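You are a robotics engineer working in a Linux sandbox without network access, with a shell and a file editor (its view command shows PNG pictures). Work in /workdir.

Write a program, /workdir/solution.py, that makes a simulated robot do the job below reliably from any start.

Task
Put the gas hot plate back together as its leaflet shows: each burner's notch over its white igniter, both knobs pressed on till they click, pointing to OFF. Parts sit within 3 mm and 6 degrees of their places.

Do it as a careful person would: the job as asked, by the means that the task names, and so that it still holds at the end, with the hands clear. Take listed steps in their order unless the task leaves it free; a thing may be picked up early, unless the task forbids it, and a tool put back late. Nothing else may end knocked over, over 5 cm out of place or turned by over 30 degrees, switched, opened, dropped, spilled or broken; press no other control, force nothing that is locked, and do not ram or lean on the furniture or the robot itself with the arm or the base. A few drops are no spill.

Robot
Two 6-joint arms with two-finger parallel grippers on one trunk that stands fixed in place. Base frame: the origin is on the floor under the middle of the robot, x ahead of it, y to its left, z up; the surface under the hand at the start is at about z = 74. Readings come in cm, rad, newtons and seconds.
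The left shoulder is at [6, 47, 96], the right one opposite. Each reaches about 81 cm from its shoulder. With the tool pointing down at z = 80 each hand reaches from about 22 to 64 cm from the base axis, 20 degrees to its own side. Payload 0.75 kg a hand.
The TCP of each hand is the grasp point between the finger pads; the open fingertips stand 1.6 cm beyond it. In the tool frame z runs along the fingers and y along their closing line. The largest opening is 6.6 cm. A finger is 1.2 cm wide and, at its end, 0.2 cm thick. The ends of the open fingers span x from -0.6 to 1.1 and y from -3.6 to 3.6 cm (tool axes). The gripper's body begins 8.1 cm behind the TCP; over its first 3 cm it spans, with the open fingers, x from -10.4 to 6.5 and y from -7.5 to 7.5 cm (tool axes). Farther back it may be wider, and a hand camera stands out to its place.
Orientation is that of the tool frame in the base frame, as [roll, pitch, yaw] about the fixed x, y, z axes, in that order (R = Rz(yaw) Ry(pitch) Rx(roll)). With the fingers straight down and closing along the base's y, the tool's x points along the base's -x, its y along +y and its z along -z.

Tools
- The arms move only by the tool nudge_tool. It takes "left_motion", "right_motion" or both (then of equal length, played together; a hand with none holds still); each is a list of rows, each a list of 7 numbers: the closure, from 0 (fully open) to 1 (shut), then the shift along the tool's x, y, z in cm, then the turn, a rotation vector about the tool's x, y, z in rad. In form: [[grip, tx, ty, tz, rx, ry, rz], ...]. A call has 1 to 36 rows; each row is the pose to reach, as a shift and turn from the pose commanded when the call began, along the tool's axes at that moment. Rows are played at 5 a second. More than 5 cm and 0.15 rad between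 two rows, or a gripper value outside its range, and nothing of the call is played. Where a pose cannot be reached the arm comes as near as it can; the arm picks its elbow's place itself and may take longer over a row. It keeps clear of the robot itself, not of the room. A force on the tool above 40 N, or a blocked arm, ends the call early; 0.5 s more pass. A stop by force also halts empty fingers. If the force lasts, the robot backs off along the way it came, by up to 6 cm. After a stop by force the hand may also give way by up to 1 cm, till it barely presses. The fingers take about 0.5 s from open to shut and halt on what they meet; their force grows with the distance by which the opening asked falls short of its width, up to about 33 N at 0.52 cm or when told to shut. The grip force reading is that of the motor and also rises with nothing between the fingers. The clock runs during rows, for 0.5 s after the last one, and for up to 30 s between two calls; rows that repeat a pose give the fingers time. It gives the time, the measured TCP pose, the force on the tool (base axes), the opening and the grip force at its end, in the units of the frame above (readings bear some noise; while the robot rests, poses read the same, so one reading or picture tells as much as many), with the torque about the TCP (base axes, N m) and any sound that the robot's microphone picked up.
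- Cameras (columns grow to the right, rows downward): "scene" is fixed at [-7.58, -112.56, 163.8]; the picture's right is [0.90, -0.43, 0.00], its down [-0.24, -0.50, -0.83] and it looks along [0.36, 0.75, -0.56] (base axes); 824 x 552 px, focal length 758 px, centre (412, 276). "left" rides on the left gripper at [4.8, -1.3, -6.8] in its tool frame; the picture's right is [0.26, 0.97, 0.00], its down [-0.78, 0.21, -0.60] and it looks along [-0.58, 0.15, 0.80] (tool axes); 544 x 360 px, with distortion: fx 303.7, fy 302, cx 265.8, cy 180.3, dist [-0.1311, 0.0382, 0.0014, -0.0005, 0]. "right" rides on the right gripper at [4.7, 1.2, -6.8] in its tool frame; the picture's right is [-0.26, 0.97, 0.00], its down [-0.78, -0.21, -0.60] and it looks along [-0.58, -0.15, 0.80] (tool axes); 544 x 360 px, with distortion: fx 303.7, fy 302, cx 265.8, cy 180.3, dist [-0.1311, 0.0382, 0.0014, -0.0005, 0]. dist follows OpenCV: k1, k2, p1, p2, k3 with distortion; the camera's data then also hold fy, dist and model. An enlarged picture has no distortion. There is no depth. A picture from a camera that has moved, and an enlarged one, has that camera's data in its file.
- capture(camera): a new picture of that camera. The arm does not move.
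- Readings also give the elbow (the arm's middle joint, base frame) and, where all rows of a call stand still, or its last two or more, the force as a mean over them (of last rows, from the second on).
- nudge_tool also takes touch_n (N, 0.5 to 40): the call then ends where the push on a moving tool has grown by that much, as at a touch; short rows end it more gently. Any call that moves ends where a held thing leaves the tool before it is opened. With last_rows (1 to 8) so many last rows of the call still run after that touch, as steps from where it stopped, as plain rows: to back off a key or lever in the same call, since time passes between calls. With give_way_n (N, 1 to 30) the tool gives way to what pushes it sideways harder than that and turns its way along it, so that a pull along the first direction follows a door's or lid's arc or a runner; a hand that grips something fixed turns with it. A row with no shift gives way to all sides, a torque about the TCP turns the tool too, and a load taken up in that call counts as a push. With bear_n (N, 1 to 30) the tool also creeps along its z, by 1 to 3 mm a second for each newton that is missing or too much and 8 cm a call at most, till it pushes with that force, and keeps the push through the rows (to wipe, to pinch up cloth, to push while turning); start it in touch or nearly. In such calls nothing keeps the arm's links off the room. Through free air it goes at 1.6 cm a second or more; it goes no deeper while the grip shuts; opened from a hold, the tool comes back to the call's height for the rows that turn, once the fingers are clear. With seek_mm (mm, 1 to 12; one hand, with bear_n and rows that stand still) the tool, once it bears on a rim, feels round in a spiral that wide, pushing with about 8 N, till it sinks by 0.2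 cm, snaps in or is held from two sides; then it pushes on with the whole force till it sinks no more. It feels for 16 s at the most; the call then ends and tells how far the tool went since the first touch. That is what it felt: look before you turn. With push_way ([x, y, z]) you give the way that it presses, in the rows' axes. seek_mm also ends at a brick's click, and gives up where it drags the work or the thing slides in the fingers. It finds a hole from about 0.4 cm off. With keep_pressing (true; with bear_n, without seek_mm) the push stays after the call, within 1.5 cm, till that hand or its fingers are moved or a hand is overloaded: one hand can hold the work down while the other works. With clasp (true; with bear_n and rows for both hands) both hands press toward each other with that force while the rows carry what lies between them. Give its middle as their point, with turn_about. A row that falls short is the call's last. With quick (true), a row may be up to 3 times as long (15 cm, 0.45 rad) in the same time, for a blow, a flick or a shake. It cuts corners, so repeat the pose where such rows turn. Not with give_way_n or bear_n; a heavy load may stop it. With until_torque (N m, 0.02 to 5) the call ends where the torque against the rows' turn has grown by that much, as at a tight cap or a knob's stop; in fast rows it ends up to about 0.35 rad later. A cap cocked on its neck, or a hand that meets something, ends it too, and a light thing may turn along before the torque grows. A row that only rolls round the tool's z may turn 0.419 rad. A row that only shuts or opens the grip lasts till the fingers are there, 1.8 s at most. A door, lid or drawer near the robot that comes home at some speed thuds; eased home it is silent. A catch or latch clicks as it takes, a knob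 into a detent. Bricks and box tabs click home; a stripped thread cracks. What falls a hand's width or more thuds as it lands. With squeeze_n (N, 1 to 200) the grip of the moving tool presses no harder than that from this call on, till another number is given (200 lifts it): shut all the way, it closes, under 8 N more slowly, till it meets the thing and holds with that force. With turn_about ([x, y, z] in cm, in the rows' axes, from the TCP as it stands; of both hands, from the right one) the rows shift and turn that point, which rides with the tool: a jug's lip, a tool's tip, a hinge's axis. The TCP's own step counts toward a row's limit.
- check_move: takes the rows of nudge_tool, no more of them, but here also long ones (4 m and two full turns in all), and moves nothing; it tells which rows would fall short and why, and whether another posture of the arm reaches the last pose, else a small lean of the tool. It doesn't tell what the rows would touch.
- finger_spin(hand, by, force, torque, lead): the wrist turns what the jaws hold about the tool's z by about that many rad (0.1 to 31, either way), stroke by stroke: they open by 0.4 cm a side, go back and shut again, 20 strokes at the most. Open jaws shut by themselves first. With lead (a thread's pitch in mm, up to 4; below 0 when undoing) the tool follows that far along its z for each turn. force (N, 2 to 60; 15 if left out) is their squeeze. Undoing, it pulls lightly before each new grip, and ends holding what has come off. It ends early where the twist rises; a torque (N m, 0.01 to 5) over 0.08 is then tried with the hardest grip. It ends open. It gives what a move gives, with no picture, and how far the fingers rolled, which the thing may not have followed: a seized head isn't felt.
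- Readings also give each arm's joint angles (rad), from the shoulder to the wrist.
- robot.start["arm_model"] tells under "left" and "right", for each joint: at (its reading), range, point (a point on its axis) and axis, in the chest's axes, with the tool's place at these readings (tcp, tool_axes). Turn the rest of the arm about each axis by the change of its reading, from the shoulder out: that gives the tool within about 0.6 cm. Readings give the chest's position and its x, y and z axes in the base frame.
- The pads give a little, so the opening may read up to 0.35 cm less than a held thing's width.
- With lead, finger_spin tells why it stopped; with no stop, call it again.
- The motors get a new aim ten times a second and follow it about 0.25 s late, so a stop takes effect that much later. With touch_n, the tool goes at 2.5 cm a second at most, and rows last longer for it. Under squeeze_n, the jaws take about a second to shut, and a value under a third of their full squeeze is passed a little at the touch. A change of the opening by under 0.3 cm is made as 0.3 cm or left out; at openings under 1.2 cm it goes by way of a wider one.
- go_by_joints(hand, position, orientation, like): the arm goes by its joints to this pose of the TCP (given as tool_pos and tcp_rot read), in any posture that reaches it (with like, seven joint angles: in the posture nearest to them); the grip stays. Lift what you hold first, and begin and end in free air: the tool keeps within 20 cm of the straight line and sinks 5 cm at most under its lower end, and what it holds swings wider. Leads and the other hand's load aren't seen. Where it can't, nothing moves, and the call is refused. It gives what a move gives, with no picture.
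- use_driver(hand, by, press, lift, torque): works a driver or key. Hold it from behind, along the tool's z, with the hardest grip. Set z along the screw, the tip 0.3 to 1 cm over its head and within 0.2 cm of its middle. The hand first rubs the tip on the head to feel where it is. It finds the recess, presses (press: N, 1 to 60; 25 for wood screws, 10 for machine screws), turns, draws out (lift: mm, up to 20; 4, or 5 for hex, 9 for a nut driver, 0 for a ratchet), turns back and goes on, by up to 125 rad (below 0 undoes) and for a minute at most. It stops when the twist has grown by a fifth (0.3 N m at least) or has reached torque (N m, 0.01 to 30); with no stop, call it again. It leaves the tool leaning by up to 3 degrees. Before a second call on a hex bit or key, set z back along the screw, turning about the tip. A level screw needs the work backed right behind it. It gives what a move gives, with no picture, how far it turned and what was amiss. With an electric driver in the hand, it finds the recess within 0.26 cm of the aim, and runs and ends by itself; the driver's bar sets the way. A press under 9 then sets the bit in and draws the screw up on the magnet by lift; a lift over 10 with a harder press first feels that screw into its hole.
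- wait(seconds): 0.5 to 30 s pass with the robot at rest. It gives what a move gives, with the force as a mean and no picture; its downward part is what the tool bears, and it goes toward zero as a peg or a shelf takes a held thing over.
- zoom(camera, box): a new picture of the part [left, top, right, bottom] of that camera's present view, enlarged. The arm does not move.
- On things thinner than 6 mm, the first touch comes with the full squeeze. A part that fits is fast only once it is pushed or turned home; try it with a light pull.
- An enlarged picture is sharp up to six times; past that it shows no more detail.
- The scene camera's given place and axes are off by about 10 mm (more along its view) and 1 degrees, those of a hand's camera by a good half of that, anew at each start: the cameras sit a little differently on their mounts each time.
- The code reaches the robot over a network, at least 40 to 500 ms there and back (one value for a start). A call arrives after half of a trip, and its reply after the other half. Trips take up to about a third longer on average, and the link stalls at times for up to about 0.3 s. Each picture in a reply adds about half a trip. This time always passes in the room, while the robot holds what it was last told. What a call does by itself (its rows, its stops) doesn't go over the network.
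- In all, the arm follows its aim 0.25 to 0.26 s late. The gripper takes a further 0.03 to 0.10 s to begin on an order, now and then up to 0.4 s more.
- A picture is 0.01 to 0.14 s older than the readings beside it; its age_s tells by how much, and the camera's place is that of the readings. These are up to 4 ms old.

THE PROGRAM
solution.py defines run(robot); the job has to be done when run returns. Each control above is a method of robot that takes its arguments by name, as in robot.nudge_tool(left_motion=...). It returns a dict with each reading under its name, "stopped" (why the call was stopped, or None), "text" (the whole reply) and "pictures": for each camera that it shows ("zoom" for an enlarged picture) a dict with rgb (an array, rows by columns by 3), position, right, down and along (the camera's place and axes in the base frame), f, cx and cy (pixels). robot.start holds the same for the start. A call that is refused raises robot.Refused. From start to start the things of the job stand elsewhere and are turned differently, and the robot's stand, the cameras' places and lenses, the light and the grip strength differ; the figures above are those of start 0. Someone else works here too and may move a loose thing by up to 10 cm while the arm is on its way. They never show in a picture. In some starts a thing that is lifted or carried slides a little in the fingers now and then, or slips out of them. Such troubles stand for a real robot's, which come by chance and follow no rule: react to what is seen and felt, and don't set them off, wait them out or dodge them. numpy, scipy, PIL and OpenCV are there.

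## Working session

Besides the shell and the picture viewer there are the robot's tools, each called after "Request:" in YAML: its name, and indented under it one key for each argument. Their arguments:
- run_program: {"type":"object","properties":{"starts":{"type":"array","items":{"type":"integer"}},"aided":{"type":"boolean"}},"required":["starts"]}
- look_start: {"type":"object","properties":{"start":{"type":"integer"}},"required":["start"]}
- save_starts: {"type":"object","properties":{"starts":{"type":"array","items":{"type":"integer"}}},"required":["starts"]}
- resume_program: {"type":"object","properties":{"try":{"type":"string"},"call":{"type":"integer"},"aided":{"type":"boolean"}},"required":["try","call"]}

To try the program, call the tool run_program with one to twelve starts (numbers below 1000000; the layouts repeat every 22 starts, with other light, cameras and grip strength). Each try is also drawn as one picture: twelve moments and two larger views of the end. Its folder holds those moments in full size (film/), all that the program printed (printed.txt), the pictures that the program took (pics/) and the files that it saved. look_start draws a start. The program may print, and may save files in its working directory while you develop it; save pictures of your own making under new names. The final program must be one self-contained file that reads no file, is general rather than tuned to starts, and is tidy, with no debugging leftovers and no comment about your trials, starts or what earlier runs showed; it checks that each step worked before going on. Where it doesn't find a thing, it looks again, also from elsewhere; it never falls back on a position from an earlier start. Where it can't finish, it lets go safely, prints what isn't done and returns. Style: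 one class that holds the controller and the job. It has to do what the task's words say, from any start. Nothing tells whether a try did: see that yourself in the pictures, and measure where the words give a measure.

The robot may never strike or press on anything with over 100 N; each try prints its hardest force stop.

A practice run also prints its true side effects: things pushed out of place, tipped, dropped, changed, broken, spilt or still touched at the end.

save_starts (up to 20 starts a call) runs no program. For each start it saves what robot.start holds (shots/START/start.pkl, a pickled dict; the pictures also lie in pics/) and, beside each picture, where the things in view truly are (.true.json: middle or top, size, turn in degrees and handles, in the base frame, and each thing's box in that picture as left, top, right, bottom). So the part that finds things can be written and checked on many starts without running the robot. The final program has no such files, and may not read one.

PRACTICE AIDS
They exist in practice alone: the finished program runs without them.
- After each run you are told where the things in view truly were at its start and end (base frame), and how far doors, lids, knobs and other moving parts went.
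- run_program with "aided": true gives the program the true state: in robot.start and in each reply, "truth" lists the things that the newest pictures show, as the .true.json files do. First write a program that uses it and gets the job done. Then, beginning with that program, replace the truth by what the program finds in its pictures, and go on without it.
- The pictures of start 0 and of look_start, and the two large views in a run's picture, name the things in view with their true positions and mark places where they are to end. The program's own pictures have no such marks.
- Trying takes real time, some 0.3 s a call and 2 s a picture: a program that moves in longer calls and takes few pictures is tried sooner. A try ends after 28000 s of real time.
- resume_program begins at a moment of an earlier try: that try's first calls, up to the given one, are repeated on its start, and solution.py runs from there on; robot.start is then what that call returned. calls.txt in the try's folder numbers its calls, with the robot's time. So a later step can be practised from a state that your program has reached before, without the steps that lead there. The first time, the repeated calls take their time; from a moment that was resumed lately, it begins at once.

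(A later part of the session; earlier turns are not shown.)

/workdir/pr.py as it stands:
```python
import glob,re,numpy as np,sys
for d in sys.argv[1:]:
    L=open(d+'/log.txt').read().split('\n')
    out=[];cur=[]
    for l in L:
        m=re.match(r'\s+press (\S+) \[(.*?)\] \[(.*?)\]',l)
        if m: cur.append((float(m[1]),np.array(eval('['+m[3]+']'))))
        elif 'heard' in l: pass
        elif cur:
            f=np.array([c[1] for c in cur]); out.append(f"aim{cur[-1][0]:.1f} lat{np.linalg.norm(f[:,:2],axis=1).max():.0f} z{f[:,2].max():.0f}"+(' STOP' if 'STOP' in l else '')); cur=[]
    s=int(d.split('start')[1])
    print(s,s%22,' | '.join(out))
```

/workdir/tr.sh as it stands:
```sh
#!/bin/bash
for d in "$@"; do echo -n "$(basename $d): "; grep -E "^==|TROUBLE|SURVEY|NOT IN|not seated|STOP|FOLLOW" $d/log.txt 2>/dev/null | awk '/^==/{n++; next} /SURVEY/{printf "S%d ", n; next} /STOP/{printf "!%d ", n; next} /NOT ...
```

Request:
run_program:
  starts: [123,124,125,126,127,128,129,130,131,132,133,134]

```text
start 123: the program ran to its end; ended at 1200 s after 294 calls; force stops 0; side effects: none; picture: runs/057_start123/film.png
truly, at the start (base frame, cm): gas hot plate middle [58.1, -12.2, 79.1], turned -88.0 degrees; drip pan middle [41.6, 22.6, 75.9], turned 168.0 degrees; large burner middle [39.2, 6.2, 76.2], turned -128.0 degrees; large burner cap middle [35.9, -3.7, 75.8], turned 161.0 degrees; burner grate middle [60.1, 26.8, 76.7], turned 162.0 degrees; drip pan middle [39.0, -50.5, 75.9], turned -125.0 degrees; small burner middle [36.6, -31.2, 76.2], turned -95.0 degrees; small burner cap middle [39.9, -18.1, 75.8], turned 125.0 degrees; burner grate middle [61.3, -48.0, 77.3], turned -72.0 degrees; burner knob middle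 [33.0, -18.8, 75.9], turned 25.0 degrees; burner knob middle [43.1, -30.3, 76.5], turned 7.0 degrees; hot plate board middle [51.8, -12.4, 74.6], turned -88.0 degrees
truly, at the end (base frame, cm): gas hot plate middle [58.1, -12.2, 79.1], turned -88.0 degrees; drip pan middle [41.6, 22.6, 75.9], turned 168.0 degrees; large burner middle [39.2, 6.2, 76.2], turned -128.0 degrees; large burner cap middle [35.9, -3.7, 75.8], turned 161.0 degrees; burner grate middle [60.1, 26.8, 76.7], turned 162.0 degrees; drip pan middle [39.0, -50.5, 75.9], turned -125.0 degrees; small burner middle [36.6, -31.2, 76.2], turned -95.0 degrees; small burner cap middle [39.9, -18.1, 75.8], turned 125.0 degrees; burner grate middle [61.3, -48.0, 77.3], turned -72.0 degrees; burner knob middle [33.0, -18.8, 75.9], turned 25.0 degrees; burner knob middle [43.1, -30.3, 76.5], turned 7.0 degrees
the arms could not be calibrated on the hot plate
Not done: knob, knob, drip pan, drip pan, large burner, small burner, large cap, small cap, grate, grate

start 124: the program ran to its end; ended at 2094 s after 793 calls; force stops 0; side effects: none; picture: runs/057_start124/film.png
truly, at the start (base frame, cm): gas hot plate middle [57.6, -13.9, 79.1], turned -91.0 degrees; drip pan middle [38.6, 25.5, 75.9], turned 95.0 degrees; large burner middle [35.0, 6.9, 76.2], turned -71.0 degrees; large burner cap middle [39.5, -3.6, 75.8], turned -91.0 degrees; burner grate middle [60.2, 22.7, 77.3], turned -12.0 degrees; drip pan middle [40.5, -53.7, 75.9], turned -148.0 degrees; small burner middle [36.6, -37.2, 76.2], turned -145.0 degrees; small burner cap middle [40.7, -23.4, 75.8], turned 147.0 degrees; burner grate middle [59.8, -48.6, 77.3], turned 55.0 degrees; burner knob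 middle [35.6, -12.0, 76.5], turned -138.0 degrees; burner knob middle [44.3, -41.9, 76.5], turned 74.0 degrees; hot plate board middle [51.3, -13.8, 74.6], turned -91.0 degrees
truly, at the end (base frame, cm): gas hot plate middle [57.6, -13.9, 79.1], turned -91.0 degrees; drip pan middle [59.7, -4.5, 81.5], turned -179.0 degrees; large burner middle [59.8, -4.5, 82.4], turned -91.0 degrees; large burner cap middle [59.8, -4.5, 83.4], turned -78.0 degrees; burner grate middle [59.7, -4.4, 82.9], turned -1.0 degrees; drip pan middle [59.4, -23.5, 81.5], turned 105.0 degrees; small burner middle [59.5, -23.4, 82.4], turned -91.0 degrees; small burner cap middle [59.4, -23.3, 83.4], turned 175.0 degrees; burner grate middle [59.4, -23.5, 82.9], turned 89.0 degrees; burner knob middle [48.7, -4.3, 82.4], turned -91.0 degrees; burner knob middle [48.4, -23.3, 82.4], turned -91.0 degrees
Trying again: the small burner is no longer where it lay.
Trying again: the large cap does not go into its place.
The hot plate is together.

start 125: the program ran to its end; ended at 2660 s after 900 calls; force stops 0; side effects: none; picture: runs/057_start125/film.png
truly, at the start (base frame, cm): gas hot plate middle [56.3, -3.3, 79.1], turned -91.0 degrees; drip pan middle [36.9, 29.1, 75.9], turned -15.0 degrees; large burner middle [38.3, 14.7, 76.2], turned -93.0 degrees; large burner cap middle [38.2, 7.1, 75.8], turned -91.0 degrees; burner grate middle [60.2, 37.7, 76.7], turned 125.0 degrees; drip pan middle [35.3, -41.6, 75.9], turned 169.0 degrees; small burner middle [41.7, -30.7, 76.2], turned 4.0 degrees; small burner cap middle [33.1, -10.8, 75.8], turned 145.0 degrees; burner grate middle [53.2, -43.4, 76.7], turned -171.0 degrees; burner knob middle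 [40.7, -0.6, 76.5], turned -43.0 degrees; burner knob middle [31.3, 3.1, 76.0], turned -172.0 degrees; hot plate board middle [50.0, -3.1, 74.6], turned -91.0 degrees
truly, at the end (base frame, cm): gas hot plate middle [56.3, -3.3, 79.1], turned -91.0 degrees; drip pan middle [58.4, 6.3, 81.5], turned 160.0 degrees; large burner middle [58.6, 6.1, 82.4], turned -91.0 degrees; large burner cap middle [58.6, 6.1, 83.4], turned -138.0 degrees; burner grate middle [58.5, 6.1, 82.9], turned 179.0 degrees; drip pan middle [58.1, -12.8, 81.5], turned -27.0 degrees; small burner middle [58.2, -12.8, 82.4], turned -91.0 degrees; small burner cap middle [58.1, -12.8, 83.4], turned -141.0 degrees; burner grate middle [58.1, -12.7, 82.9], turned -1.0 degrees; burner knob middle [47.0, -12.6, 82.4], turned -91.0 degrees; burner knob middle [47.4, 6.4, 82.4], turned -91.0 degrees
The hot plate is together.

start 126: the program ran to its end; ended at 2611 s after 853 calls; force stops 0; side effects: none; picture: runs/057_start126/film.png
truly, at the start (base frame, cm): gas hot plate middle [56.5, -4.4, 79.1], turned -89.0 degrees; drip pan middle [37.6, 31.8, 75.9], turned 8.0 degrees; large burner middle [38.0, 14.4, 76.2], turned -129.0 degrees; large burner cap middle [38.1, 5.4, 75.8], turned -89.0 degrees; burner grate middle [61.2, 27.8, 77.3], turned 98.0 degrees; drip pan middle [35.9, -43.8, 75.9], turned -64.0 degrees; small burner middle [55.8, -29.8, 76.2], turned 30.0 degrees; small burner cap middle [38.1, -23.4, 75.8], turned -17.0 degrees; burner grate middle [61.3, -43.5, 76.7], turned -5.0 degrees; burner knob middle [36.8, -1.8, 76.5], turned 31.0 degrees; burner knob middle [36.2, -15.6, 76.5], turned 20.0 degrees; hot plate board middle [50.2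, -4.5, 74.6], turned -89.0 degrees
truly, at the end (base frame, cm): gas hot plate middle [56.5, -4.4, 79.1], turned -89.0 degrees; drip pan middle [58.3, 5.0, 81.5], turned 164.0 degrees; large burner middle [58.4, 5.1, 82.4], turned -89.0 degrees; large burner cap middle [58.4, 5.1, 83.4], turned -89.0 degrees; burner grate middle [58.4, 5.1, 82.9], turned 91.0 degrees; drip pan middle [58.5, -13.8, 81.5], turned 162.0 degrees; small burner middle [58.6, -13.9, 82.4], turned -89.0 degrees; small burner cap middle [58.6, -13.9, 83.4], turned -170.0 degrees; burner grate middle [58.6, -13.9, 82.9], turned 0.0 degrees; burner knob middle [47.3, 5.0, 82.4], turned -89.0 degrees; burner knob middle [47.5, -14.0, 82.4], turned -90.0 degrees
Trying again: the left arm stopped: stopped in row 8 (left hand): the held thing left the tool; the commanded pose is now the measured one.
Trying again: the right arm stopped: stopped in row 8 (right hand): the held thing left the tool; the commanded pose is now the measured one.
The hot plate is together.

start 127: the program ran to its end; ended at 2133 s after 798 calls; force stops 1, the hardest at 46 N; side effects: none; picture: runs/057_start127/film.png
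truly, at the start (base frame, cm): gas hot plate middle [56.2, 8.6, 79.1], turned -91.0 degrees; drip pan middle [40.2, 46.8, 75.9], turned 64.0 degrees; large burner middle [35.5, 28.6, 76.2], turned -108.0 degrees; large burner cap middle [40.0, 20.5, 75.8], turned -173.0 degrees; burner grate middle [59.3, 49.2, 76.7], turned 135.0 degrees; drip pan middle [42.5, -24.4, 75.9], turned -174.0 degrees; small burner middle [33.4, -10.1, 76.2], turned 150.0 degrees; small burner cap middle [37.8, -2.6, 75.8], turned -91.0 degrees; burner grate middle [58.0, -22.5, 77.3], turned -91.0 degrees; burner knob middle [31.2, 13.4, 76.0], turned 47.0 degrees; burner knob middle [32.7, 4.5, 76.5], turned 131.0 degrees; hot plate board middle [49.9, 8.7, 74.6], turned -91.0 degrees
truly, at the end (base frame, cm): gas hot plate middle [56.3, 8.5, 79.1], turned -91.0 degrees; drip pan middle [58.3, 18.0, 81.5], turned -157.0 degrees; large burner middle [58.4, 18.0, 82.4], turned -91.0 degrees; large burner cap middle [58.3, 18.0, 83.4], turned 172.0 degrees; burner grate middle [58.3, 18.0, 82.9], turned 89.0 degrees; drip pan middle [58.2, -0.9, 81.5], turned 99.0 degrees; small burner middle [58.1, -1.0, 82.4], turned -90.0 degrees; small burner cap middle [58.0, -1.0, 83.4], turned -62.0 degrees; burner grate middle [58.1, -0.9, 82.9], turned -91.0 degrees; burner knob middle [47.3, 18.2, 82.4], turned -91.0 degrees; burner knob middle [47.1, -0.8, 82.4], turned -91.0 degrees
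Trying again: the knob does not go into its place.
Trying again: the drip pan is no longer where it lay.
The hot plate is together.

start 128: the program ran to its end; ended at 2505 s after 886 calls; force stops 0; side effects: none; picture: runs/057_start128/film.png
truly, at the start (base frame, cm): gas hot plate middle [56.0, -7.1, 79.1], turned -91.0 degrees; drip pan middle [39.9, 29.9, 75.9], turned 81.0 degrees; large burner middle [34.2, 10.7, 76.2], turned 164.0 degrees; large burner cap middle [37.8, 3.1, 75.8], turned -91.0 degrees; burner grate middle [58.0, 30.5, 77.3], turned 107.0 degrees; drip pan middle [36.6, -37.8, 75.9], turned 179.0 degrees; small burner middle [33.1, -26.2, 76.2], turned -139.0 degrees; small burner cap middle [39.3, -18.3, 75.8], turned 180.0 degrees; burner grate middle [58.5, -45.6, 77.3], turned -162.0 degrees; burner knob middle [50.2, 17.5, 76.5], turned -135.0 degrees; burner knob middle [52.7, -32.0, 76.5], turned 60.0 degrees; hot plate board middle [49.7, -7.0, 74.6], turned -91.0 degrees
truly, at the end (base frame, cm): gas hot plate middle [56.0, -7.1, 79.1], turned -91.0 degrees; drip pan middle [58.0, 2.4, 81.5], turned -57.0 degrees; large burner middle [58.2, 2.3, 82.4], turned -91.0 degrees; large burner cap middle [58.1, 2.3, 83.4], turned -121.0 degrees; burner grate middle [58.1, 2.3, 82.9], turned 179.0 degrees; drip pan middle [57.8, -16.7, 81.5], turned 3.0 degrees; small burner middle [57.8, -16.7, 82.4], turned -92.0 degrees; small burner cap middle [57.9, -16.7, 83.4], turned -151.0 degrees; burner grate middle [57.8, -16.8, 82.9], turned 179.0 degrees; burner knob middle [47.0, 2.5, 82.4], turned -90.0 degrees; burner knob middle [46.8, -16.5, 82.4], turned -91.0 degrees
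Trying again: the right arm stopped: stopped in row 10 (right hand): the held thing left the tool; the commanded pose is now the measured one.
Trying again: the right arm stopped: stopped in row 1 (right hand): the held thing left the tool; the commanded pose is now the measured one.
The hot plate is together.

start 129: the program ran to its end; ended at 2165 s after 805 calls; force stops 0; side effects: none; picture: runs/057_start129/film.png
truly, at the start (base frame, cm): gas hot plate middle [51.8, 8.0, 79.1], turned -90.0 degrees; drip pan middle [31.6, 41.4, 75.9], turned -8.0 degrees; large burner middle [34.9, 28.2, 76.2], turned -121.0 degrees; large burner cap middle [34.5, 13.7, 75.8], turned 96.0 degrees; burner grate middle [51.0, 43.9, 77.3], turned 92.0 degrees; drip pan middle [36.9, -29.2, 75.9], turned -64.0 degrees; small burner middle [28.5, -11.1, 76.2], turned 77.0 degrees; small burner cap middle [34.1, 0.6, 75.8], turned 33.0 degrees; burner grate middle [56.3, -31.6, 76.7], turned -76.0 degrees; burner knob middle [26.7, 0.5, 76.0], turned -166.0 degrees; burner knob middle [52.0, 31.1, 76.5], turned -153.0 degrees; hot plate board middle [45.5, 8.0, 74.6], turned -90.0 degrees
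truly, at the end (base frame, cm): gas hot plate middle [51.8, 8.0, 79.1], turned -90.0 degrees; drip pan middle [53.8, 17.4, 81.5], turned 100.0 degrees; large burner middle [53.8, 17.5, 82.4], turned -89.0 degrees; large burner cap middle [53.7, 17.5, 83.4], turned 80.0 degrees; burner grate middle [53.7, 17.5, 82.9], turned 180.0 degrees; drip pan middle [53.7, -1.5, 81.5], turned 122.0 degrees; small burner middle [53.8, -1.5, 82.4], turned -89.0 degrees; small burner cap middle [53.7, -1.5, 83.4], turned 41.0 degrees; burner grate middle [53.7, -1.6, 82.9], turned -90.0 degrees; burner knob middle [42.7, -1.5, 82.4], turned -89.0 degrees; burner knob middle [42.7, 17.5, 82.4], turned -90.0 degrees
Trying again: the right arm stopped: stopped in row 6 (right hand): the held thing left the tool; the commanded pose is now the measured one.
Trying again: the right arm stopped: stopped in row 7 (right hand): the held thing left the tool; the commanded pose is now the measured one.
The hot plate is together.

start 130: the program ran to its end; ended at 2052 s after 679 calls; force stops 0; side effects: none; picture: runs/057_start130/film.png
truly, at the start (base frame, cm): gas hot plate middle [56.9, -11.1, 79.1], turned -90.0 degrees; drip pan middle [44.2, 20.6, 75.9], turned -176.0 degrees; large burner middle [38.5, 7.8, 76.2], turned -130.0 degrees; large burner cap middle [38.6, -1.2, 75.8], turned -90.0 degrees; burner grate middle [58.9, 20.0, 77.3], turned -90.0 degrees; drip pan middle [38.5, -46.5, 75.9], turned -108.0 degrees; small burner middle [32.6, -29.2, 75.9], turned 176.0 degrees; small burner cap middle [40.1, -18.5, 75.8], turned 22.0 degrees; burner grate middle [59.3, -51.6, 77.3], turned -28.0 degrees; burner knob middle [34.7, -8.0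, 76.5], turned 169.0 degrees; burner knob middle [54.8, -34.0, 76.5], turned -52.0 degrees; hot plate board middle [50.6, -11.1, 74.6], turned -90.0 degrees
truly, at the end (base frame, cm): gas hot plate middle [57.0, -11.0, 79.1], turned -90.0 degrees; drip pan middle [58.9, -1.5, 81.5], turned 95.0 degrees; large burner middle [58.9, -1.5, 82.4], turned -89.0 degrees; large burner cap middle [58.8, -1.5, 83.4], turned -59.0 degrees; burner grate middle [58.9, -1.6, 82.9], turned -90.0 degrees; drip pan middle [59.0, -20.4, 81.5], turned 139.0 degrees; small burner middle [59.0, -20.5, 82.4], turned -90.0 degrees; small burner cap middle [58.9, -20.5, 83.4], turned 53.0 degrees; burner grate middle [59.0, -20.4, 82.9], turned 90.0 degrees; burner knob middle [47.8, -1.6, 82.4], turned -89.0 degrees; burner knob middle [47.9, -20.6, 82.4], turned -90.0 degrees
The hot plate is together.

start 131: the program ran to its end; ended at 2465 s after 815 calls; force stops 0; side effects: none; picture: runs/057_start131/film.png
truly, at the start (base frame, cm): gas hot plate middle [57.8, 5.7, 79.1], turned -92.0 degrees; drip pan middle [45.2, 44.1, 75.9], turned 101.0 degrees; large burner middle [35.0, 30.9, 76.2], turned -131.0 degrees; large burner cap middle [34.5, 15.3, 75.8], turned 4.0 degrees; burner grate middle [60.3, 34.6, 77.3], turned -2.0 degrees; drip pan middle [40.6, -29.7, 75.9], turned -42.0 degrees; small burner middle [39.0, -12.7, 76.2], turned -52.0 degrees; small burner cap middle [37.9, -5.4, 75.8], turned 3.0 degrees; burner grate middle [59.1, -23.9, 77.3], turned -2.0 degrees; burner knob middle [35.6, 8.4, 76.5], turned -125.0 degrees; burner knob middle [48.3, -17.7, 76.5], turned 91.0 degrees; hot plate board middle [51.5, 5.9, 74.6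], turned -92.0 degrees
truly, at the end (base frame, cm): gas hot plate middle [57.9, 5.7, 79.1], turned -92.0 degrees; drip pan middle [60.1, 15.0, 81.5], turned -113.0 degrees; large burner middle [60.2, 15.1, 82.4], turned -92.0 degrees; large burner cap middle [60.1, 15.0, 83.4], turned -103.0 degrees; burner grate middle [60.2, 15.1, 82.9], turned -2.0 degrees; drip pan middle [59.5, -3.9, 81.5], turned 97.0 degrees; small burner middle [59.5, -3.9, 82.4], turned -92.0 degrees; small burner cap middle [59.4, -4.0, 83.4], turned 46.0 degrees; burner grate middle [59.5, -3.8, 82.9], turned -2.0 degrees; burner knob middle [49.1, 15.5, 82.4], turned -92.0 degrees; burner knob middle [48.5, -3.5, 82.4], turned -91.0 degrees
The hot plate is together.

start 132: the program ran to its end; ended at 2396 s after 821 calls; force stops 0; side effects: none; picture: runs/057_start132/film.png
truly, at the start (base frame, cm): gas hot plate middle [56.4, -4.9, 79.1], turned -89.0 degrees; drip pan middle [45.3, 27.5, 75.9], turned 78.0 degrees; large burner middle [34.0, 13.7, 76.2], turned 78.0 degrees; large burner cap middle [34.8, 4.9, 75.8], turned 161.0 degrees; burner grate middle [62.5, 24.9, 76.7], turned 180.0 degrees; drip pan middle [40.7, -43.3, 75.9], turned 106.0 degrees; small burner middle [36.3, -28.5, 76.2], turned -135.0 degrees; small burner cap middle [34.7, -14.4, 75.8], turned 96.0 degrees; burner grate middle [58.4, -38.5, 77.3], turned 89.0 degrees; burner knob middle [37.1, -7.9, 76.5], turned -175.0 degrees; burner knob middle [31.3, -6.6, 76.0], turned 134.0 degrees; hot plate board middle [50.1, -5.0, 74.6], turned -89.0 degrees
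truly, at the end (base frame, cm): gas hot plate middle [56.4, -4.9, 79.1], turned -89.0 degrees; drip pan middle [58.2, 4.7, 81.5], turned -32.0 degrees; large burner middle [58.2, 4.7, 82.4], turned -89.0 degrees; large burner cap middle [58.1, 4.7, 83.4], turned 101.0 degrees; burner grate middle [58.1, 4.6, 82.9], turned -179.0 degrees; drip pan middle [58.6, -14.4, 81.5], turned -108.0 degrees; small burner middle [58.6, -14.3, 82.4], turned -90.0 degrees; small burner cap middle [58.6, -14.3, 83.4], turned 129.0 degrees; burner grate middle [58.6, -14.4, 82.9], turned -179.0 degrees; burner knob middle [47.1, 4.4, 82.4], turned -87.0 degrees; burner knob middle [47.6, -14.6, 82.4], turned -88.0 degrees
Trying again: the right arm stopped: stopped in row 7 (right hand): the held thing left the tool; the commanded pose is now the measured one.
Trying again: the left arm stopped: stopped in row 7 (left hand): the held thing left the tool; the commanded pose is now the measured one.
The hot plate is together.

start 133: the program ran to its end; ended at 3081 s after 1038 calls; force stops 0; side effects: none; picture: runs/057_start133/film.png
truly, at the start (base frame, cm): gas hot plate middle [62.1, -10.8, 79.1], turned -91.0 degrees; drip pan middle [46.9, 24.7, 75.9], turned -75.0 degrees; large burner middle [38.0, 7.7, 76.0], turned -115.0 degrees; large burner cap middle [44.0, -0.5, 75.8], turned -91.0 degrees; burner grate middle [64.2, 26.1, 77.3], turned -104.0 degrees; drip pan middle [41.6, -47.0, 75.9], turned 148.0 degrees; small burner middle [56.8, -35.3, 76.2], turned -175.0 degrees; small burner cap middle [43.6, -21.9, 75.8], turned -91.0 degrees; burner grate middle [62.8, -46.6, 77.3], turned 1.0 degrees; burner knob middle [47.1,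 -8.9, 76.5], turned 100.0 degrees; burner knob middle [40.0, -12.5, 76.5], turned -88.0 degrees; hot plate board middle [55.8, -10.7, 74.6], turned -91.0 degrees
truly, at the end (base frame, cm): gas hot plate middle [62.1, -10.8, 79.1], turned -91.0 degrees; drip pan middle [64.3, -1.4, 81.5], turned -25.0 degrees; large burner middle [64.3, -1.4, 82.4], turned -91.0 degrees; large burner cap middle [64.3, -1.4, 83.4], turned -63.0 degrees; burner grate middle [64.2, -1.3, 82.9], turned 179.0 degrees; drip pan middle [63.9, -20.4, 81.5], turned 6.0 degrees; small burner middle [63.9, -20.4, 82.4], turned -93.0 degrees; small burner cap middle [63.8, -20.4, 83.4], turned 32.0 degrees; burner grate middle [63.9, -20.4, 82.9], turned 89.0 degrees; burner knob middle [52.8, -20.1, 82.4], turned -91.0 degrees; burner knob middle [53.2, -1.1, 82.4], turned -91.0 degrees
Trying again: the knob does not go into its place.
Trying again: the knob is no longer where it lay.
Trying again: the right arm stopped: stopped in row 13 (right hand): the held thing left the tool; the commanded pose is now the measured one.
The hot plate is together.

start 134: the program ran to its end; ended at 2384 s after 831 calls; force stops 0; side effects: none; picture: runs/057_start134/film.png
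truly, at the start (base frame, cm): gas hot plate middle [52.9, 3.4, 79.1], turned -90.0 degrees; drip pan middle [35.6, 37.2, 75.9], turned 14.0 degrees; large burner middle [34.7, 22.5, 76.2], turned -130.0 degrees; large burner cap middle [33.8, 9.3, 75.8], turned -60.0 degrees; burner grate middle [55.8, 44.4, 76.7], turned -50.0 degrees; drip pan middle [34.5, -30.9, 75.9], turned 2.0 degrees; small burner middle [34.6, -15.5, 76.2], turned -50.0 degrees; small burner cap middle [34.6, -7.9, 75.8], turned -90.0 degrees; burner grate middle [53.0, -37.8, 76.7], turned 168.0 degrees; burner knob middle [27.8, -7.7, 76.0], turned 21.0 degrees; burner knob middle [29.5, -1.2, 76.5], turned -20.0 degrees; hot plate board middle [46.6, 3.4, 74.6], turned -90.0 degrees
truly, at the end (base frame, cm): gas hot plate middle [53.0, 3.4, 79.1], turned -90.0 degrees; drip pan middle [54.9, 13.0, 81.5], turned -146.0 degrees; large burner middle [55.0, 12.9, 82.4], turned -90.0 degrees; large burner cap middle [55.0, 12.9, 83.4], turned -120.0 degrees; burner grate middle [55.0, 12.9, 82.9], turned 180.0 degrees; drip pan middle [54.8, -6.1, 81.5], turned -151.0 degrees; small burner middle [54.9, -6.1, 82.4], turned -90.0 degrees; small burner cap middle [54.8, -6.2, 83.4], turned -30.0 degrees; burner grate middle [54.8, -6.1, 82.9], turned 90.0 degrees; burner knob middle [43.8, -6.0, 82.4], turned -90.0 degrees; burner knob middle [43.9, 13.0, 82.4], turned -91.0 degrees
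The hot plate is together.
```

```bash
cd /workdir; cut -c1-110 runs/057_start123/log.txt | head -90; ./tr.sh runs/057_*; python pr.py runs/057_*
```

```text
mount right [ 0.049 -0.13  -0.507  0.003 -0.001  0.001] 1.0
   plate view 0.32 81 [ 8.85 -1.61 -1.19  0.05  0.13  2.6 ]
   plate view 0.35 139 [ 11.12 -10.76   0.39  -0.01   0.     1.59]
   plate view 0.07 18 [ 1.53 59.15 -2.83 -0.07  0.   -1.05]
   plate view 0.89 406 [ -1.05 -17.06   0.44   0.01  -0.01   0.03]
   plate view 0.26 118 [ 10.   -15.6    0.1   -0.06   0.07   1.07]
   plate view 0.93 555 [ -1.79 -17.21  -0.13  -0.     0.01   0.04]
   plate view 0.21 81 [ 10.49 -11.44   0.92  -0.11   0.     1.61]
   plate view 0.7 33 [-49.34  31.57   2.69  -0.06  -0.04  -3.13]
   plate view 0.87 434 [ -1.44 -17.7   -0.07  -0.01   0.01   0.02]
tint right [4.826 4.775 4.696]
mount left [-0.275 -0.696  0.19   0.002  0.001 -0.001] 1.0
   plate view 0.72 280 [-1.2   2.05 -0.38  0.03  0.01  0.02]
   plate view 0.89 167 [ -1.24 -16.7   -1.21   0.03   0.03   0.03]
   plate view 0.2 100 [ -4.45 -18.33  -1.25  -0.06   0.02   0.55]
   plate view 0.79 280 [  0.61 -16.77  -0.16   0.02  -0.02   0.04]
   plate view 0.18 83 [29.59 23.55 -4.17  0.05  0.06  1.83]
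   plate view 0.59 346 [  4.62 -18.11   0.99   0.02  -0.02  -3.14]
   plate view 0.11 58 [-12.39 -16.38  -7.84   0.13   0.03  -1.52]
   plate view 0.08 26 [-17.69 -20.77  -6.82  -0.03  -0.16   1.91]
   plate view 0.8 103 [  3.68 -17.39  -0.21  -0.02   0.03  -3.14]
tint left [4.756 4.665 4.544]
mount right [ 0.049 -0.128 -0.507  0.003 -0.001  0.001] 1.0
   plate view 0.33 128 [ 11.66 -10.79   0.12  -0.01   0.     1.59]
   plate view 0.22 24 [21.35 25.47  0.61 -0.03 -0.07  3.01]
   plate view 0.93 686 [ -0.28 -17.03   0.79   0.02  -0.02   0.02]
   plate view 0.9 399 [ -0.55 -17.03   0.19   0.01  -0.01   0.03]
   plate view 0.88 636 [ -0.29 -18.5    0.16  -0.02  -0.01   0.01]
   plate view 0.88 528 [ -1.28 -17.12  -0.38  -0.     0.01   0.04]
   plate view 0.28 102 [ 10.84 -11.3   -1.28  -0.01   0.04   1.6 ]
   plate view 0.88 43 [-48.92  31.35   2.43  -0.04  -0.03  -3.13]
   plate view 0.84 418 [ -0.89 -17.63  -0.3   -0.01   0.     0.03]
tint right [4.812 4.754 4.661]
mount left [-0.275 -0.697  0.19   0.002  0.001 -0.001] 1.0
   plate view 0.36 106 [ 11.24 -10.34  -1.5    0.03  -0.     1.59]
   plate view 0.18 44 [30.6  22.02 -4.24 -0.04  0.03 -1.91]
   plate view 0.27 74 [ 28.97 -28.74  -5.44   0.1   -0.05   1.66]
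   plate view 0.79 661 [  0.61 -16.07  -1.09   0.03   0.     0.05]
   plate view 0.83 344 [  1.17 -16.75  -0.44   0.02  -0.01   0.04]
   plate view 0.16 89 [26.53 20.4  -2.38  0.04  0.06  1.82]
   plate view 0.81 648 [ -0.4  -18.09   0.69  -0.01  -0.01   0.01]
   plate view 0.15 29 [-19.7  -19.01  -4.48  -0.07  -0.09   1.82]
   plate view 0.72 92 [  4.22 -17.3   -0.79  -0.04   0.04  -3.13]
tint left [4.748 4.667 4.559]
mount right [ 0.049 -0.13  -0.508  0.003 -0.001  0.001] 1.0
   plate view 0.34 130 [ 11.61 -10.72   0.11  -0.01  -0.     1.59]
   plate view 0.14 50 [19.57 18.07 -6.17  0.09  0.06  2.9 ]
   plate view 0.92 681 [ -0.3  -17.05   0.78   0.02  -0.02   0.02]
   plate view 0.91 401 [ -0.57 -17.02   0.19   0.01  -0.01   0.03]
   plate view 0.88 636 [ -0.28 -18.48   0.17  -0.02  -0.01   0.01]
   plate view 0.88 529 [ -1.29 -17.11  -0.36  -0.     0.01   0.04]
   plate view 0.26 96 [ 10.86 -11.29  -1.29  -0.02   0.04   1.6 ]
   plate view 0.74 35 [-48.89  30.94   2.62  -0.06  -0.03  -3.13]
   plate view 0.85 423 [ -0.93 -17.66  -0.29  -0.01   0.01   0.03]
tint right [4.837 4.78  4.69 ]
mount left [-0.276 -0.697  0.191  0.002  0.001 -0.001] 1.0
   plate view 0.19 73 [  7.32 -16.02  -1.69   0.02   0.01   0.88]
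   plate view 0.34 36 [ 30.87 -14.96  -2.58   0.03   0.07   1.95]
   plate view 0.34 57 [19.24 23.01 -0.2   0.01 -0.04 -2.25]
   plate view 0.78 660 [  0.53 -16.09  -1.12   0.03   0.01   0.04]
   plate view 0.84 342 [  1.11 -16.73  -0.44   0.02  -0.01   0.04]
   plate view 0.24 66 [35.94 26.6  -2.84  0.07  0.1   2.26]
   plate view 0.59 302 [  5.15 -18.08   0.73   0.02  -0.02  -3.13]
   plate view 0.17 33 [-19.38 -18.57  -4.14  -0.08  -0.09   1.81]
   plate view 0.17 79 [ -4.29 -18.37   0.73  -0.03   0.1   -0.27]
tint left [4.763 4.673 4.558]
057_start123: 
057_start124: S0 [6 small burner is no longer where it lay] S6 N11 N11 [11 large cap does not go into its place] N13 
057_start125: S0 S0 r1 r1 r2 N2 
057_start126: S0 S0 r1 !3 [3 left arm stopped: stopped in row 8 (left] !6 [6 right arm stopped: stopped in row 8 (rig] S11 
057_start127: S0 !1 N1 N1 [1 knob does not go into its place] [3 drip pan is no longer where it lay] S3 r5 
057_start128: S0 !4 [4 right arm stopped: stopped in row 10 (ri] S4 !14 [14 right arm stopped: stopped in row 1 (rig] S14 
057_start129: S0 r2 !12 [12 right arm stopped: stopped in row 6 (rig] !14 [14 right arm stopped: stopped in row 7 (rig] S14 
057_start130: S0 
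057_start131: S0 r2 r5 
057_start132: S0 !4 [4 right arm stopped: stopped in row 7 (rig] !5 [5 left arm stopped: stopped in row 7 (left] S5 S12 
057_start133: S0 r1 N1 N1 [1 knob does not go into its place] [2 knob is no longer where it lay] S2 N4 r5 !12 [12 right arm stopped: stopped in row 13 (ri] S12 r12 S12 r13 
057_start134: S0 r2 r5 
123 13 
124 14 aim-2.7 lat13 z28 | aim-1.4 lat10 z25
125 15 aim-1.8 lat18 z22 | aim-1.3 lat4 z20
126 16 aim-2.3 lat13 z26 | aim-1.7 lat5 z24
127 17 aim-2.4 lat13 z35 STOP | aim-1.2 lat4 z22 | aim-1.4 lat16 z15
128 18 aim-2.5 lat14 z26 | aim-1.1 lat2 z18
129 19 aim-1.9 lat14 z23
130 20 aim-2.2 lat19 z23 | aim-1.5 lat8 z25
131 21 aim-1.5 lat4 z24 | aim-2.1 lat12 z24
132 0 aim-1.8 lat12 z22 | aim-1.5 lat8 z22
133 1 aim-2.9 lat17 z24 | aim-1.6 lat3 z22
134 2 aim-1.2 lat3 z20 | aim-1.8 lat7 z25
```

View /workdir/runs/057_start123/film.png

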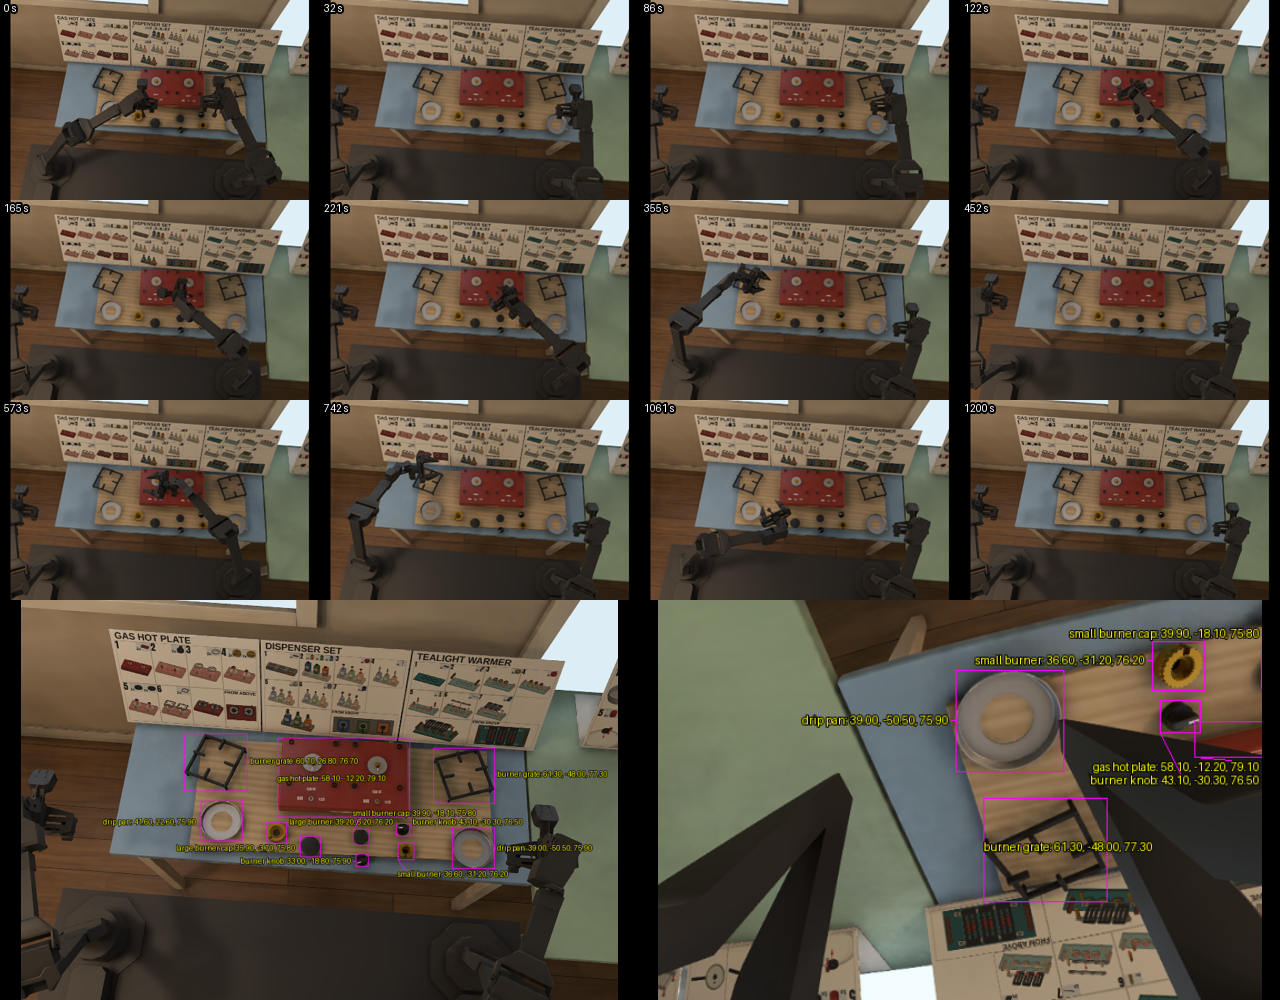

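```bash
cd /workdir && cat src/d_maps.py; ls runs/057_start123/pics | head -8; head -12 runs/057_start123/calls.txt | cut -c1-120
```

```text
# ---------------------------------------------------------------- maps of the table from above

CELL = 0.25
MAP_X, MAP_Y = np.meshgrid(np.arange(10, 100, CELL), np.arange(-80, 80, CELL), indexing="ij")
MAP_POINTS = np.dstack([MAP_X, MAP_Y, 0 * MAP_X])
WOOD_COLOUR = np.array([0, -0.2, -0.45])  # logarithms of red, green and blue, once a camera's tint is taken out


def cells_of(points):
    return (np.clip((points[..., X] - MAP_X[0, 0]) / CELL + 0.5, 0, MAP_X.shape[0] - 1).astype(int),
            np.clip((points[..., Y] - MAP_Y[0, 0]) / CELL + 0.5, 0, MAP_Y.shape[1] - 1).astype(int))


def distance_from(pose):
    return np.hypot(MAP_X - pose[X, 3], MAP_Y - pose[Y, 3])


def widen(heights, radius):
    size = 2 * round(radius / CELL) + 1
    return cv2.dilate(heights, cv2.getStructuringElement(cv2.MORPH_ELLIPSE, (size, size)))


def beyond_board(board, points):
    """How far points lie outside the board's edge; below zero on it."""
    return (np.abs(apply(inv(board), points)[..., :2]) - BOARD_HALF).max(-1)


def from_above(view, height, plate=None):
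    """The picture laid on the map at that height, and where it shows anything that the plate doesn't hide."""
    points = np.dstack(np.broadcast_arrays(MAP_X, MAP_Y, height))
    seen = in_sight(view, points)
    if plate is not None:
        eye = (inv(plate) @ view.pose)[:3, 3]
        seen[seen] = cast(PLATE_BODY, eye, apply(inv(plate), points[seen]) - eye)[0] > 0.99
    return sample(view.image, pixels_of(view, points)), seen


def on_table(board, points):
    """Whether points lie behind the table's front edge, which runs along the board's."""
    return apply(inv(board), points)[..., X] > -BOARD_HALF[X] - TABLE_BEFORE_BOARD


def mosaic(views, height, plate, board=None):
    """Map of the logarithms of red, green and blue, each place mostly from the nearest view; nan where none shows it.

    Given the board, what has the dark floor behind it is left out.
    """
    total, weights = np.zeros(MAP_X.shape + (3,)), np.zeros(MAP_X.shape + (1,))
    for view in views:
        colours, seen = from_above(view, height, plate)
        if board is not None:
            eye = view.pose[:3, 3]
            onward = np.broadcast_to((eye[Z] - TABLE_Z) / (eye[Z] - height), MAP_X.shape)
            seen &= on_table(board, eye + onward[..., None] * (MAP_POINTS - eye))
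        weight = (seen * np.exp(-(distance_from(view.pose) / 11) ** 2))[..., None]
        total, weights = total + weight * (np.log(colours + 8) - view.tint), weights + weight
    return total / np.where(weights > 1e-9, weights, np.nan)


def heights_of(shape, pose, radius):
    """Map of the height of a shape's upper side; zero beside it."""
    near = distance_from(pose) < radius
    eye = pose[:3, 3] + [0, 0, 1000]
    rays = np.c_[MAP_X[near], MAP_Y[near], np.full(near.sum(), pose[Z, 3])] - eye
    depth, _ = cast(shape.hull, apply(inv(pose), eye[None])[0], rays @ pose[:3, :3])
    heights = np.zeros(MAP_X.shape, np.float32)
    heights[near] = np.maximum(eye[Z] - 1000 * depth, 0)
    return heights


def best_matches(evidence, shape, material, yaws, least, area=True):
    """Poses in the area at which the evidence for a shape's material stands out from what is beside it, best first."""
    radius = np.ceil(norm(shape.edges[:, :2], axis=1).max() + 2)
    steps = np.arange(-radius, radius + CELL / 2, CELL)
    rays = np.c_[tuple(grid(steps, steps, [-1000]))]
    known, evidence = np.float32(np.isfinite(evidence)), np.float32(np.nan_to_num(evidence))

    def mean_over(patch):
        share = cv2.filter2D(known, -1, patch / patch.sum())
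        return cv2.filter2D(evidence, -1, patch / patch.sum()) / np.where(share > 0.4, share, np.nan)

    merit, best_yaw = np.zeros(MAP_X.shape), np.zeros(MAP_X.shape)
    for yaw in yaws:
        inside = cast(shape, np.array([0, 0, 1000]), rays @ turn(Z, yaw)[:3, :3])[1] == material
        inside = np.float32(inside).reshape(len(steps), -1)
        match = mean_over(inside) - mean_over(widen(inside, 1.5) - widen(inside, 0.25))
        merit, best_yaw = np.fmax(merit, match), np.where(match > merit, yaw, best_yaw)
    peaks = zip(*np.nonzero(area & (merit > least) & (merit == cv2.dilate(merit, np.ones((13, 13))))))
    return [shift(MAP_X[cell], MAP_Y[cell], 0) @ turn(Z, best_yaw[cell])
            for cell in sorted(peaks, key=lambda cell: -merit[cell])]


def find_plate(view, top, riders=()):
    """The best fit of the plate in one view, given roughly the height of its top and the shapes that ride on it."""
    colours, seen = from_above(view, top)
    red, green, blue = np.moveaxis(colours + 1, -1, 0)
    evidence = seen * np.where((red > 1.3 * green) & (red > 1.15 * blue) & (green < 1.25 * blue), 1, -1)
    fits = [Record(score=0, count=0)]
    for spot in best_matches(evidence, PLATE_BODY, RED, DEG * np.arange(0, 180, 4), 0.05)[:3]:
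        for flip, rise in zip(*grid([0, np.pi], [0, -1.5, 1.5])):
            pose = slide_onto_edges(PLATE, shift(0, 0, top + rise) @ spot @ turn(Z, flip), view, 40)
            for reaches in ((1.5, 1.2, *WIDE), WIDE)[:1 + bool(riders)]:
                others = [(shape, pose @ place) for shape, place in riders]
                fits.append(fit(PLATE, pose, [view], [3, 3, 3, 0.1, 0.1, 0.2], reaches, others))
                pose = fits[-1].pose
        if any(result.score > 0.7 and result.count > 200 for result in fits):
            break
    return max(fits, key=lambda result: result.score * result.count)


def tint_of(views, plate):
    """The brightness and colour cast of a camera's views, by the wood around the plate."""
    colours = mosaic(views, plate[Z, 3] - PLATE_HEIGHT, plate)
    wood = (distance_from(plate) < 25) & (MAP_X < plate[X, 3] + 6) & np.isfinite(colours[..., 0])
    return views[0].tint + np.median(colours[wood], axis=0) - WOOD_COLOUR


def warmth_of(colours):
    """Map of how much more red than blue the colours are, counted from the wood's."""
    return (colours - WOOD_COLOUR) @ [1, 0, -1]


def find_board(views, plate):
    """The pose of the wooden board, by its warm colour against the table's; None if it doesn't show."""
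    level = plate[Z, 3] - PLATE_HEIGHT
    evidence = np.nan_to_num(np.clip(warmth_of(mosaic(views, level, plate)), -0.5, 0))
    spots = best_matches(evidence, BOARD, WOOD, DEG * np.arange(-8, 9, 1), 0.05, distance_from(plate) < 20)
    return shift(0, 0, level) @ spots[0] if spots else None


def likely_spots(kind, colours, area):
    """Where in the area a mosaic's colours suggest a part of this kind."""
    if kind.material == STEEL:
        evidence, least = -np.minimum(np.abs(warmth_of(colours) + 0.45), 0.4), 0.09
    elif kind.material == BRASS:
        evidence, least = colours[..., 1] - colours[..., 2], 0.3
    else:
        evidence, least = -colours.max(-1), 0.2 if kind is GRATE else 0.35
    yaws = DEG * np.arange(0, 90, 4) if kind is GRATE else [0]
    return best_matches(evidence, kind.shape, kind.material, yaws, least, area)


def lying_poses(kind, spot):
    """How a part may lie at a spot: level, over an edge or fallen over; each with the score that spares trying it."""
    centre = shift(0, 0, kind.height / 2)
    over_edge = min(1.2 * BOARD_THICKNESS / kind.radius, 0.52)
    yaws = np.arange(8) * np.pi / 4 if kind is KNOB else [yaw_of(spot)]
    fallen = [1.4, 2.2] if kind is KNOB else [over_edge + 0.25] + [np.pi / 2] * (kind.material == BRASS)
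    for tipping, bar in zip([0, over_edge, *fallen], [0.9, 0.8, 0.6, 0.6]):
        for way, yaw in product(np.arange(6 if tipping else 1) * np.pi / 3, yaws):
            turned = turn(Z, way) @ turn(Y, tipping) @ turn(Z, yaw - way)
            yield shift(*(spot @ centre)[:3, 3]) @ turned @ inv(centre), bar


def recognise(kind, spot, height_doubt, views, others):
    """The best fit, in any one view, of a part that lies about at a spot."""
    rim = apply(spot, ring(kind.radius, kind.height / 2, 12))
    views = sorted(views, key=lambda view: norm((view.pose - spot)[:3, 3]) - 30 * in_sight(view, rim).mean())
    views = [view for view in views[:2] if in_sight(view, rim).mean() > 0.5]
    best = Record(score=0)
    for (pose, bar), view in product(lying_poses(kind, spot), views):
        if best.score < bar:
            doubt = [1, 1, 1, 0.3, 0.3, 0.3] if tilt_of(pose) > FALLEN else [1, 1, height_doubt, 0.1, 0.1, 0.3]
            sunk = 0.4 * BOARD_THICKNESS * (5 * DEG < tilt_of(pose) < FALLEN)
            found = fit(kind.shape, shift(0, 0, -sunk) @ pose, [view], doubt, WIDE, others)
            if kind.material == BRASS and found.score > 0.3:
                pose = face_mark(kind, found.pose, [view])
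                found = fit(kind.shape, pose, [view], [0.3, 0.3, 0.2, 0.05, 0.05, 0.1], NARROW, others)
            elif 0.35 < found.score < 0.8:
                found = fit(kind.shape, found.pose, [view], doubt, WIDE, others)
            found.score *= min(found.count / 40, 1) * (1 - 0.05 * tilt_of(pose))
            best = max(best, found, key=lambda result: result.score)
    return best


000_left.json
000_left.png
000_right.json
000_right.png
000_scene.json
000_scene.png
022_left.json
022_left.png
1 6.7 s nudge_tool
2 13.4 s nudge_tool
3 20.0 s nudge_tool
4 22.7 s nudge_tool
5 24.0 s nudge_tool
6 24.9 s go_by_joints
7 31.6 s nudge_tool
8 36.8 s nudge_tool
9 38.1 s nudge_tool
10 39.0 s go_by_joints
11 45.7 s nudge_tool
12 52.4 s nudge_tool
```

```bash
cd /workdir && ls runs/057_start123/pics | grep png | head -8; cat runs/057_start123/pics/022_left.json; python - <<'E'
import cv2,glob,numpy as np
f=sorted(glob.glob('/workdir/runs/057_start123/pics/*.png'))[3:7]
cv2.imwrite('/workdir/o.png',np.vstack([np.hstack([cv2.imread(x) for x in f[i:i+2]]) for i in (0,2)]))
E
ls -d shots/* | wc -l; ls -d runs/*/pics | wc -l; df -h . | tail -1; nproc
```

```text
000_left.png
000_right.png
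000_scene.png
022_left.png
035_right.png
041_right.png
046_right.png
052_right.png
{"position": [29.06, 13.93, 113.11], "right": [-0.0014, 1.0, -0.0044], "down": [0.8016, 0.0037, 0.5979], "along": [0.5979, -0.0027, -0.8016], "f": 303.7, "cx": 265.8, "cy": 180.3, "fy": 302.0, "dist": [-0.1311, 0.0382, 0.0014, -0.0005, 0], "model": "radial", "age_s": 0.05}40
172
/dev/vda        252G   17G   66G  20% /
2
```

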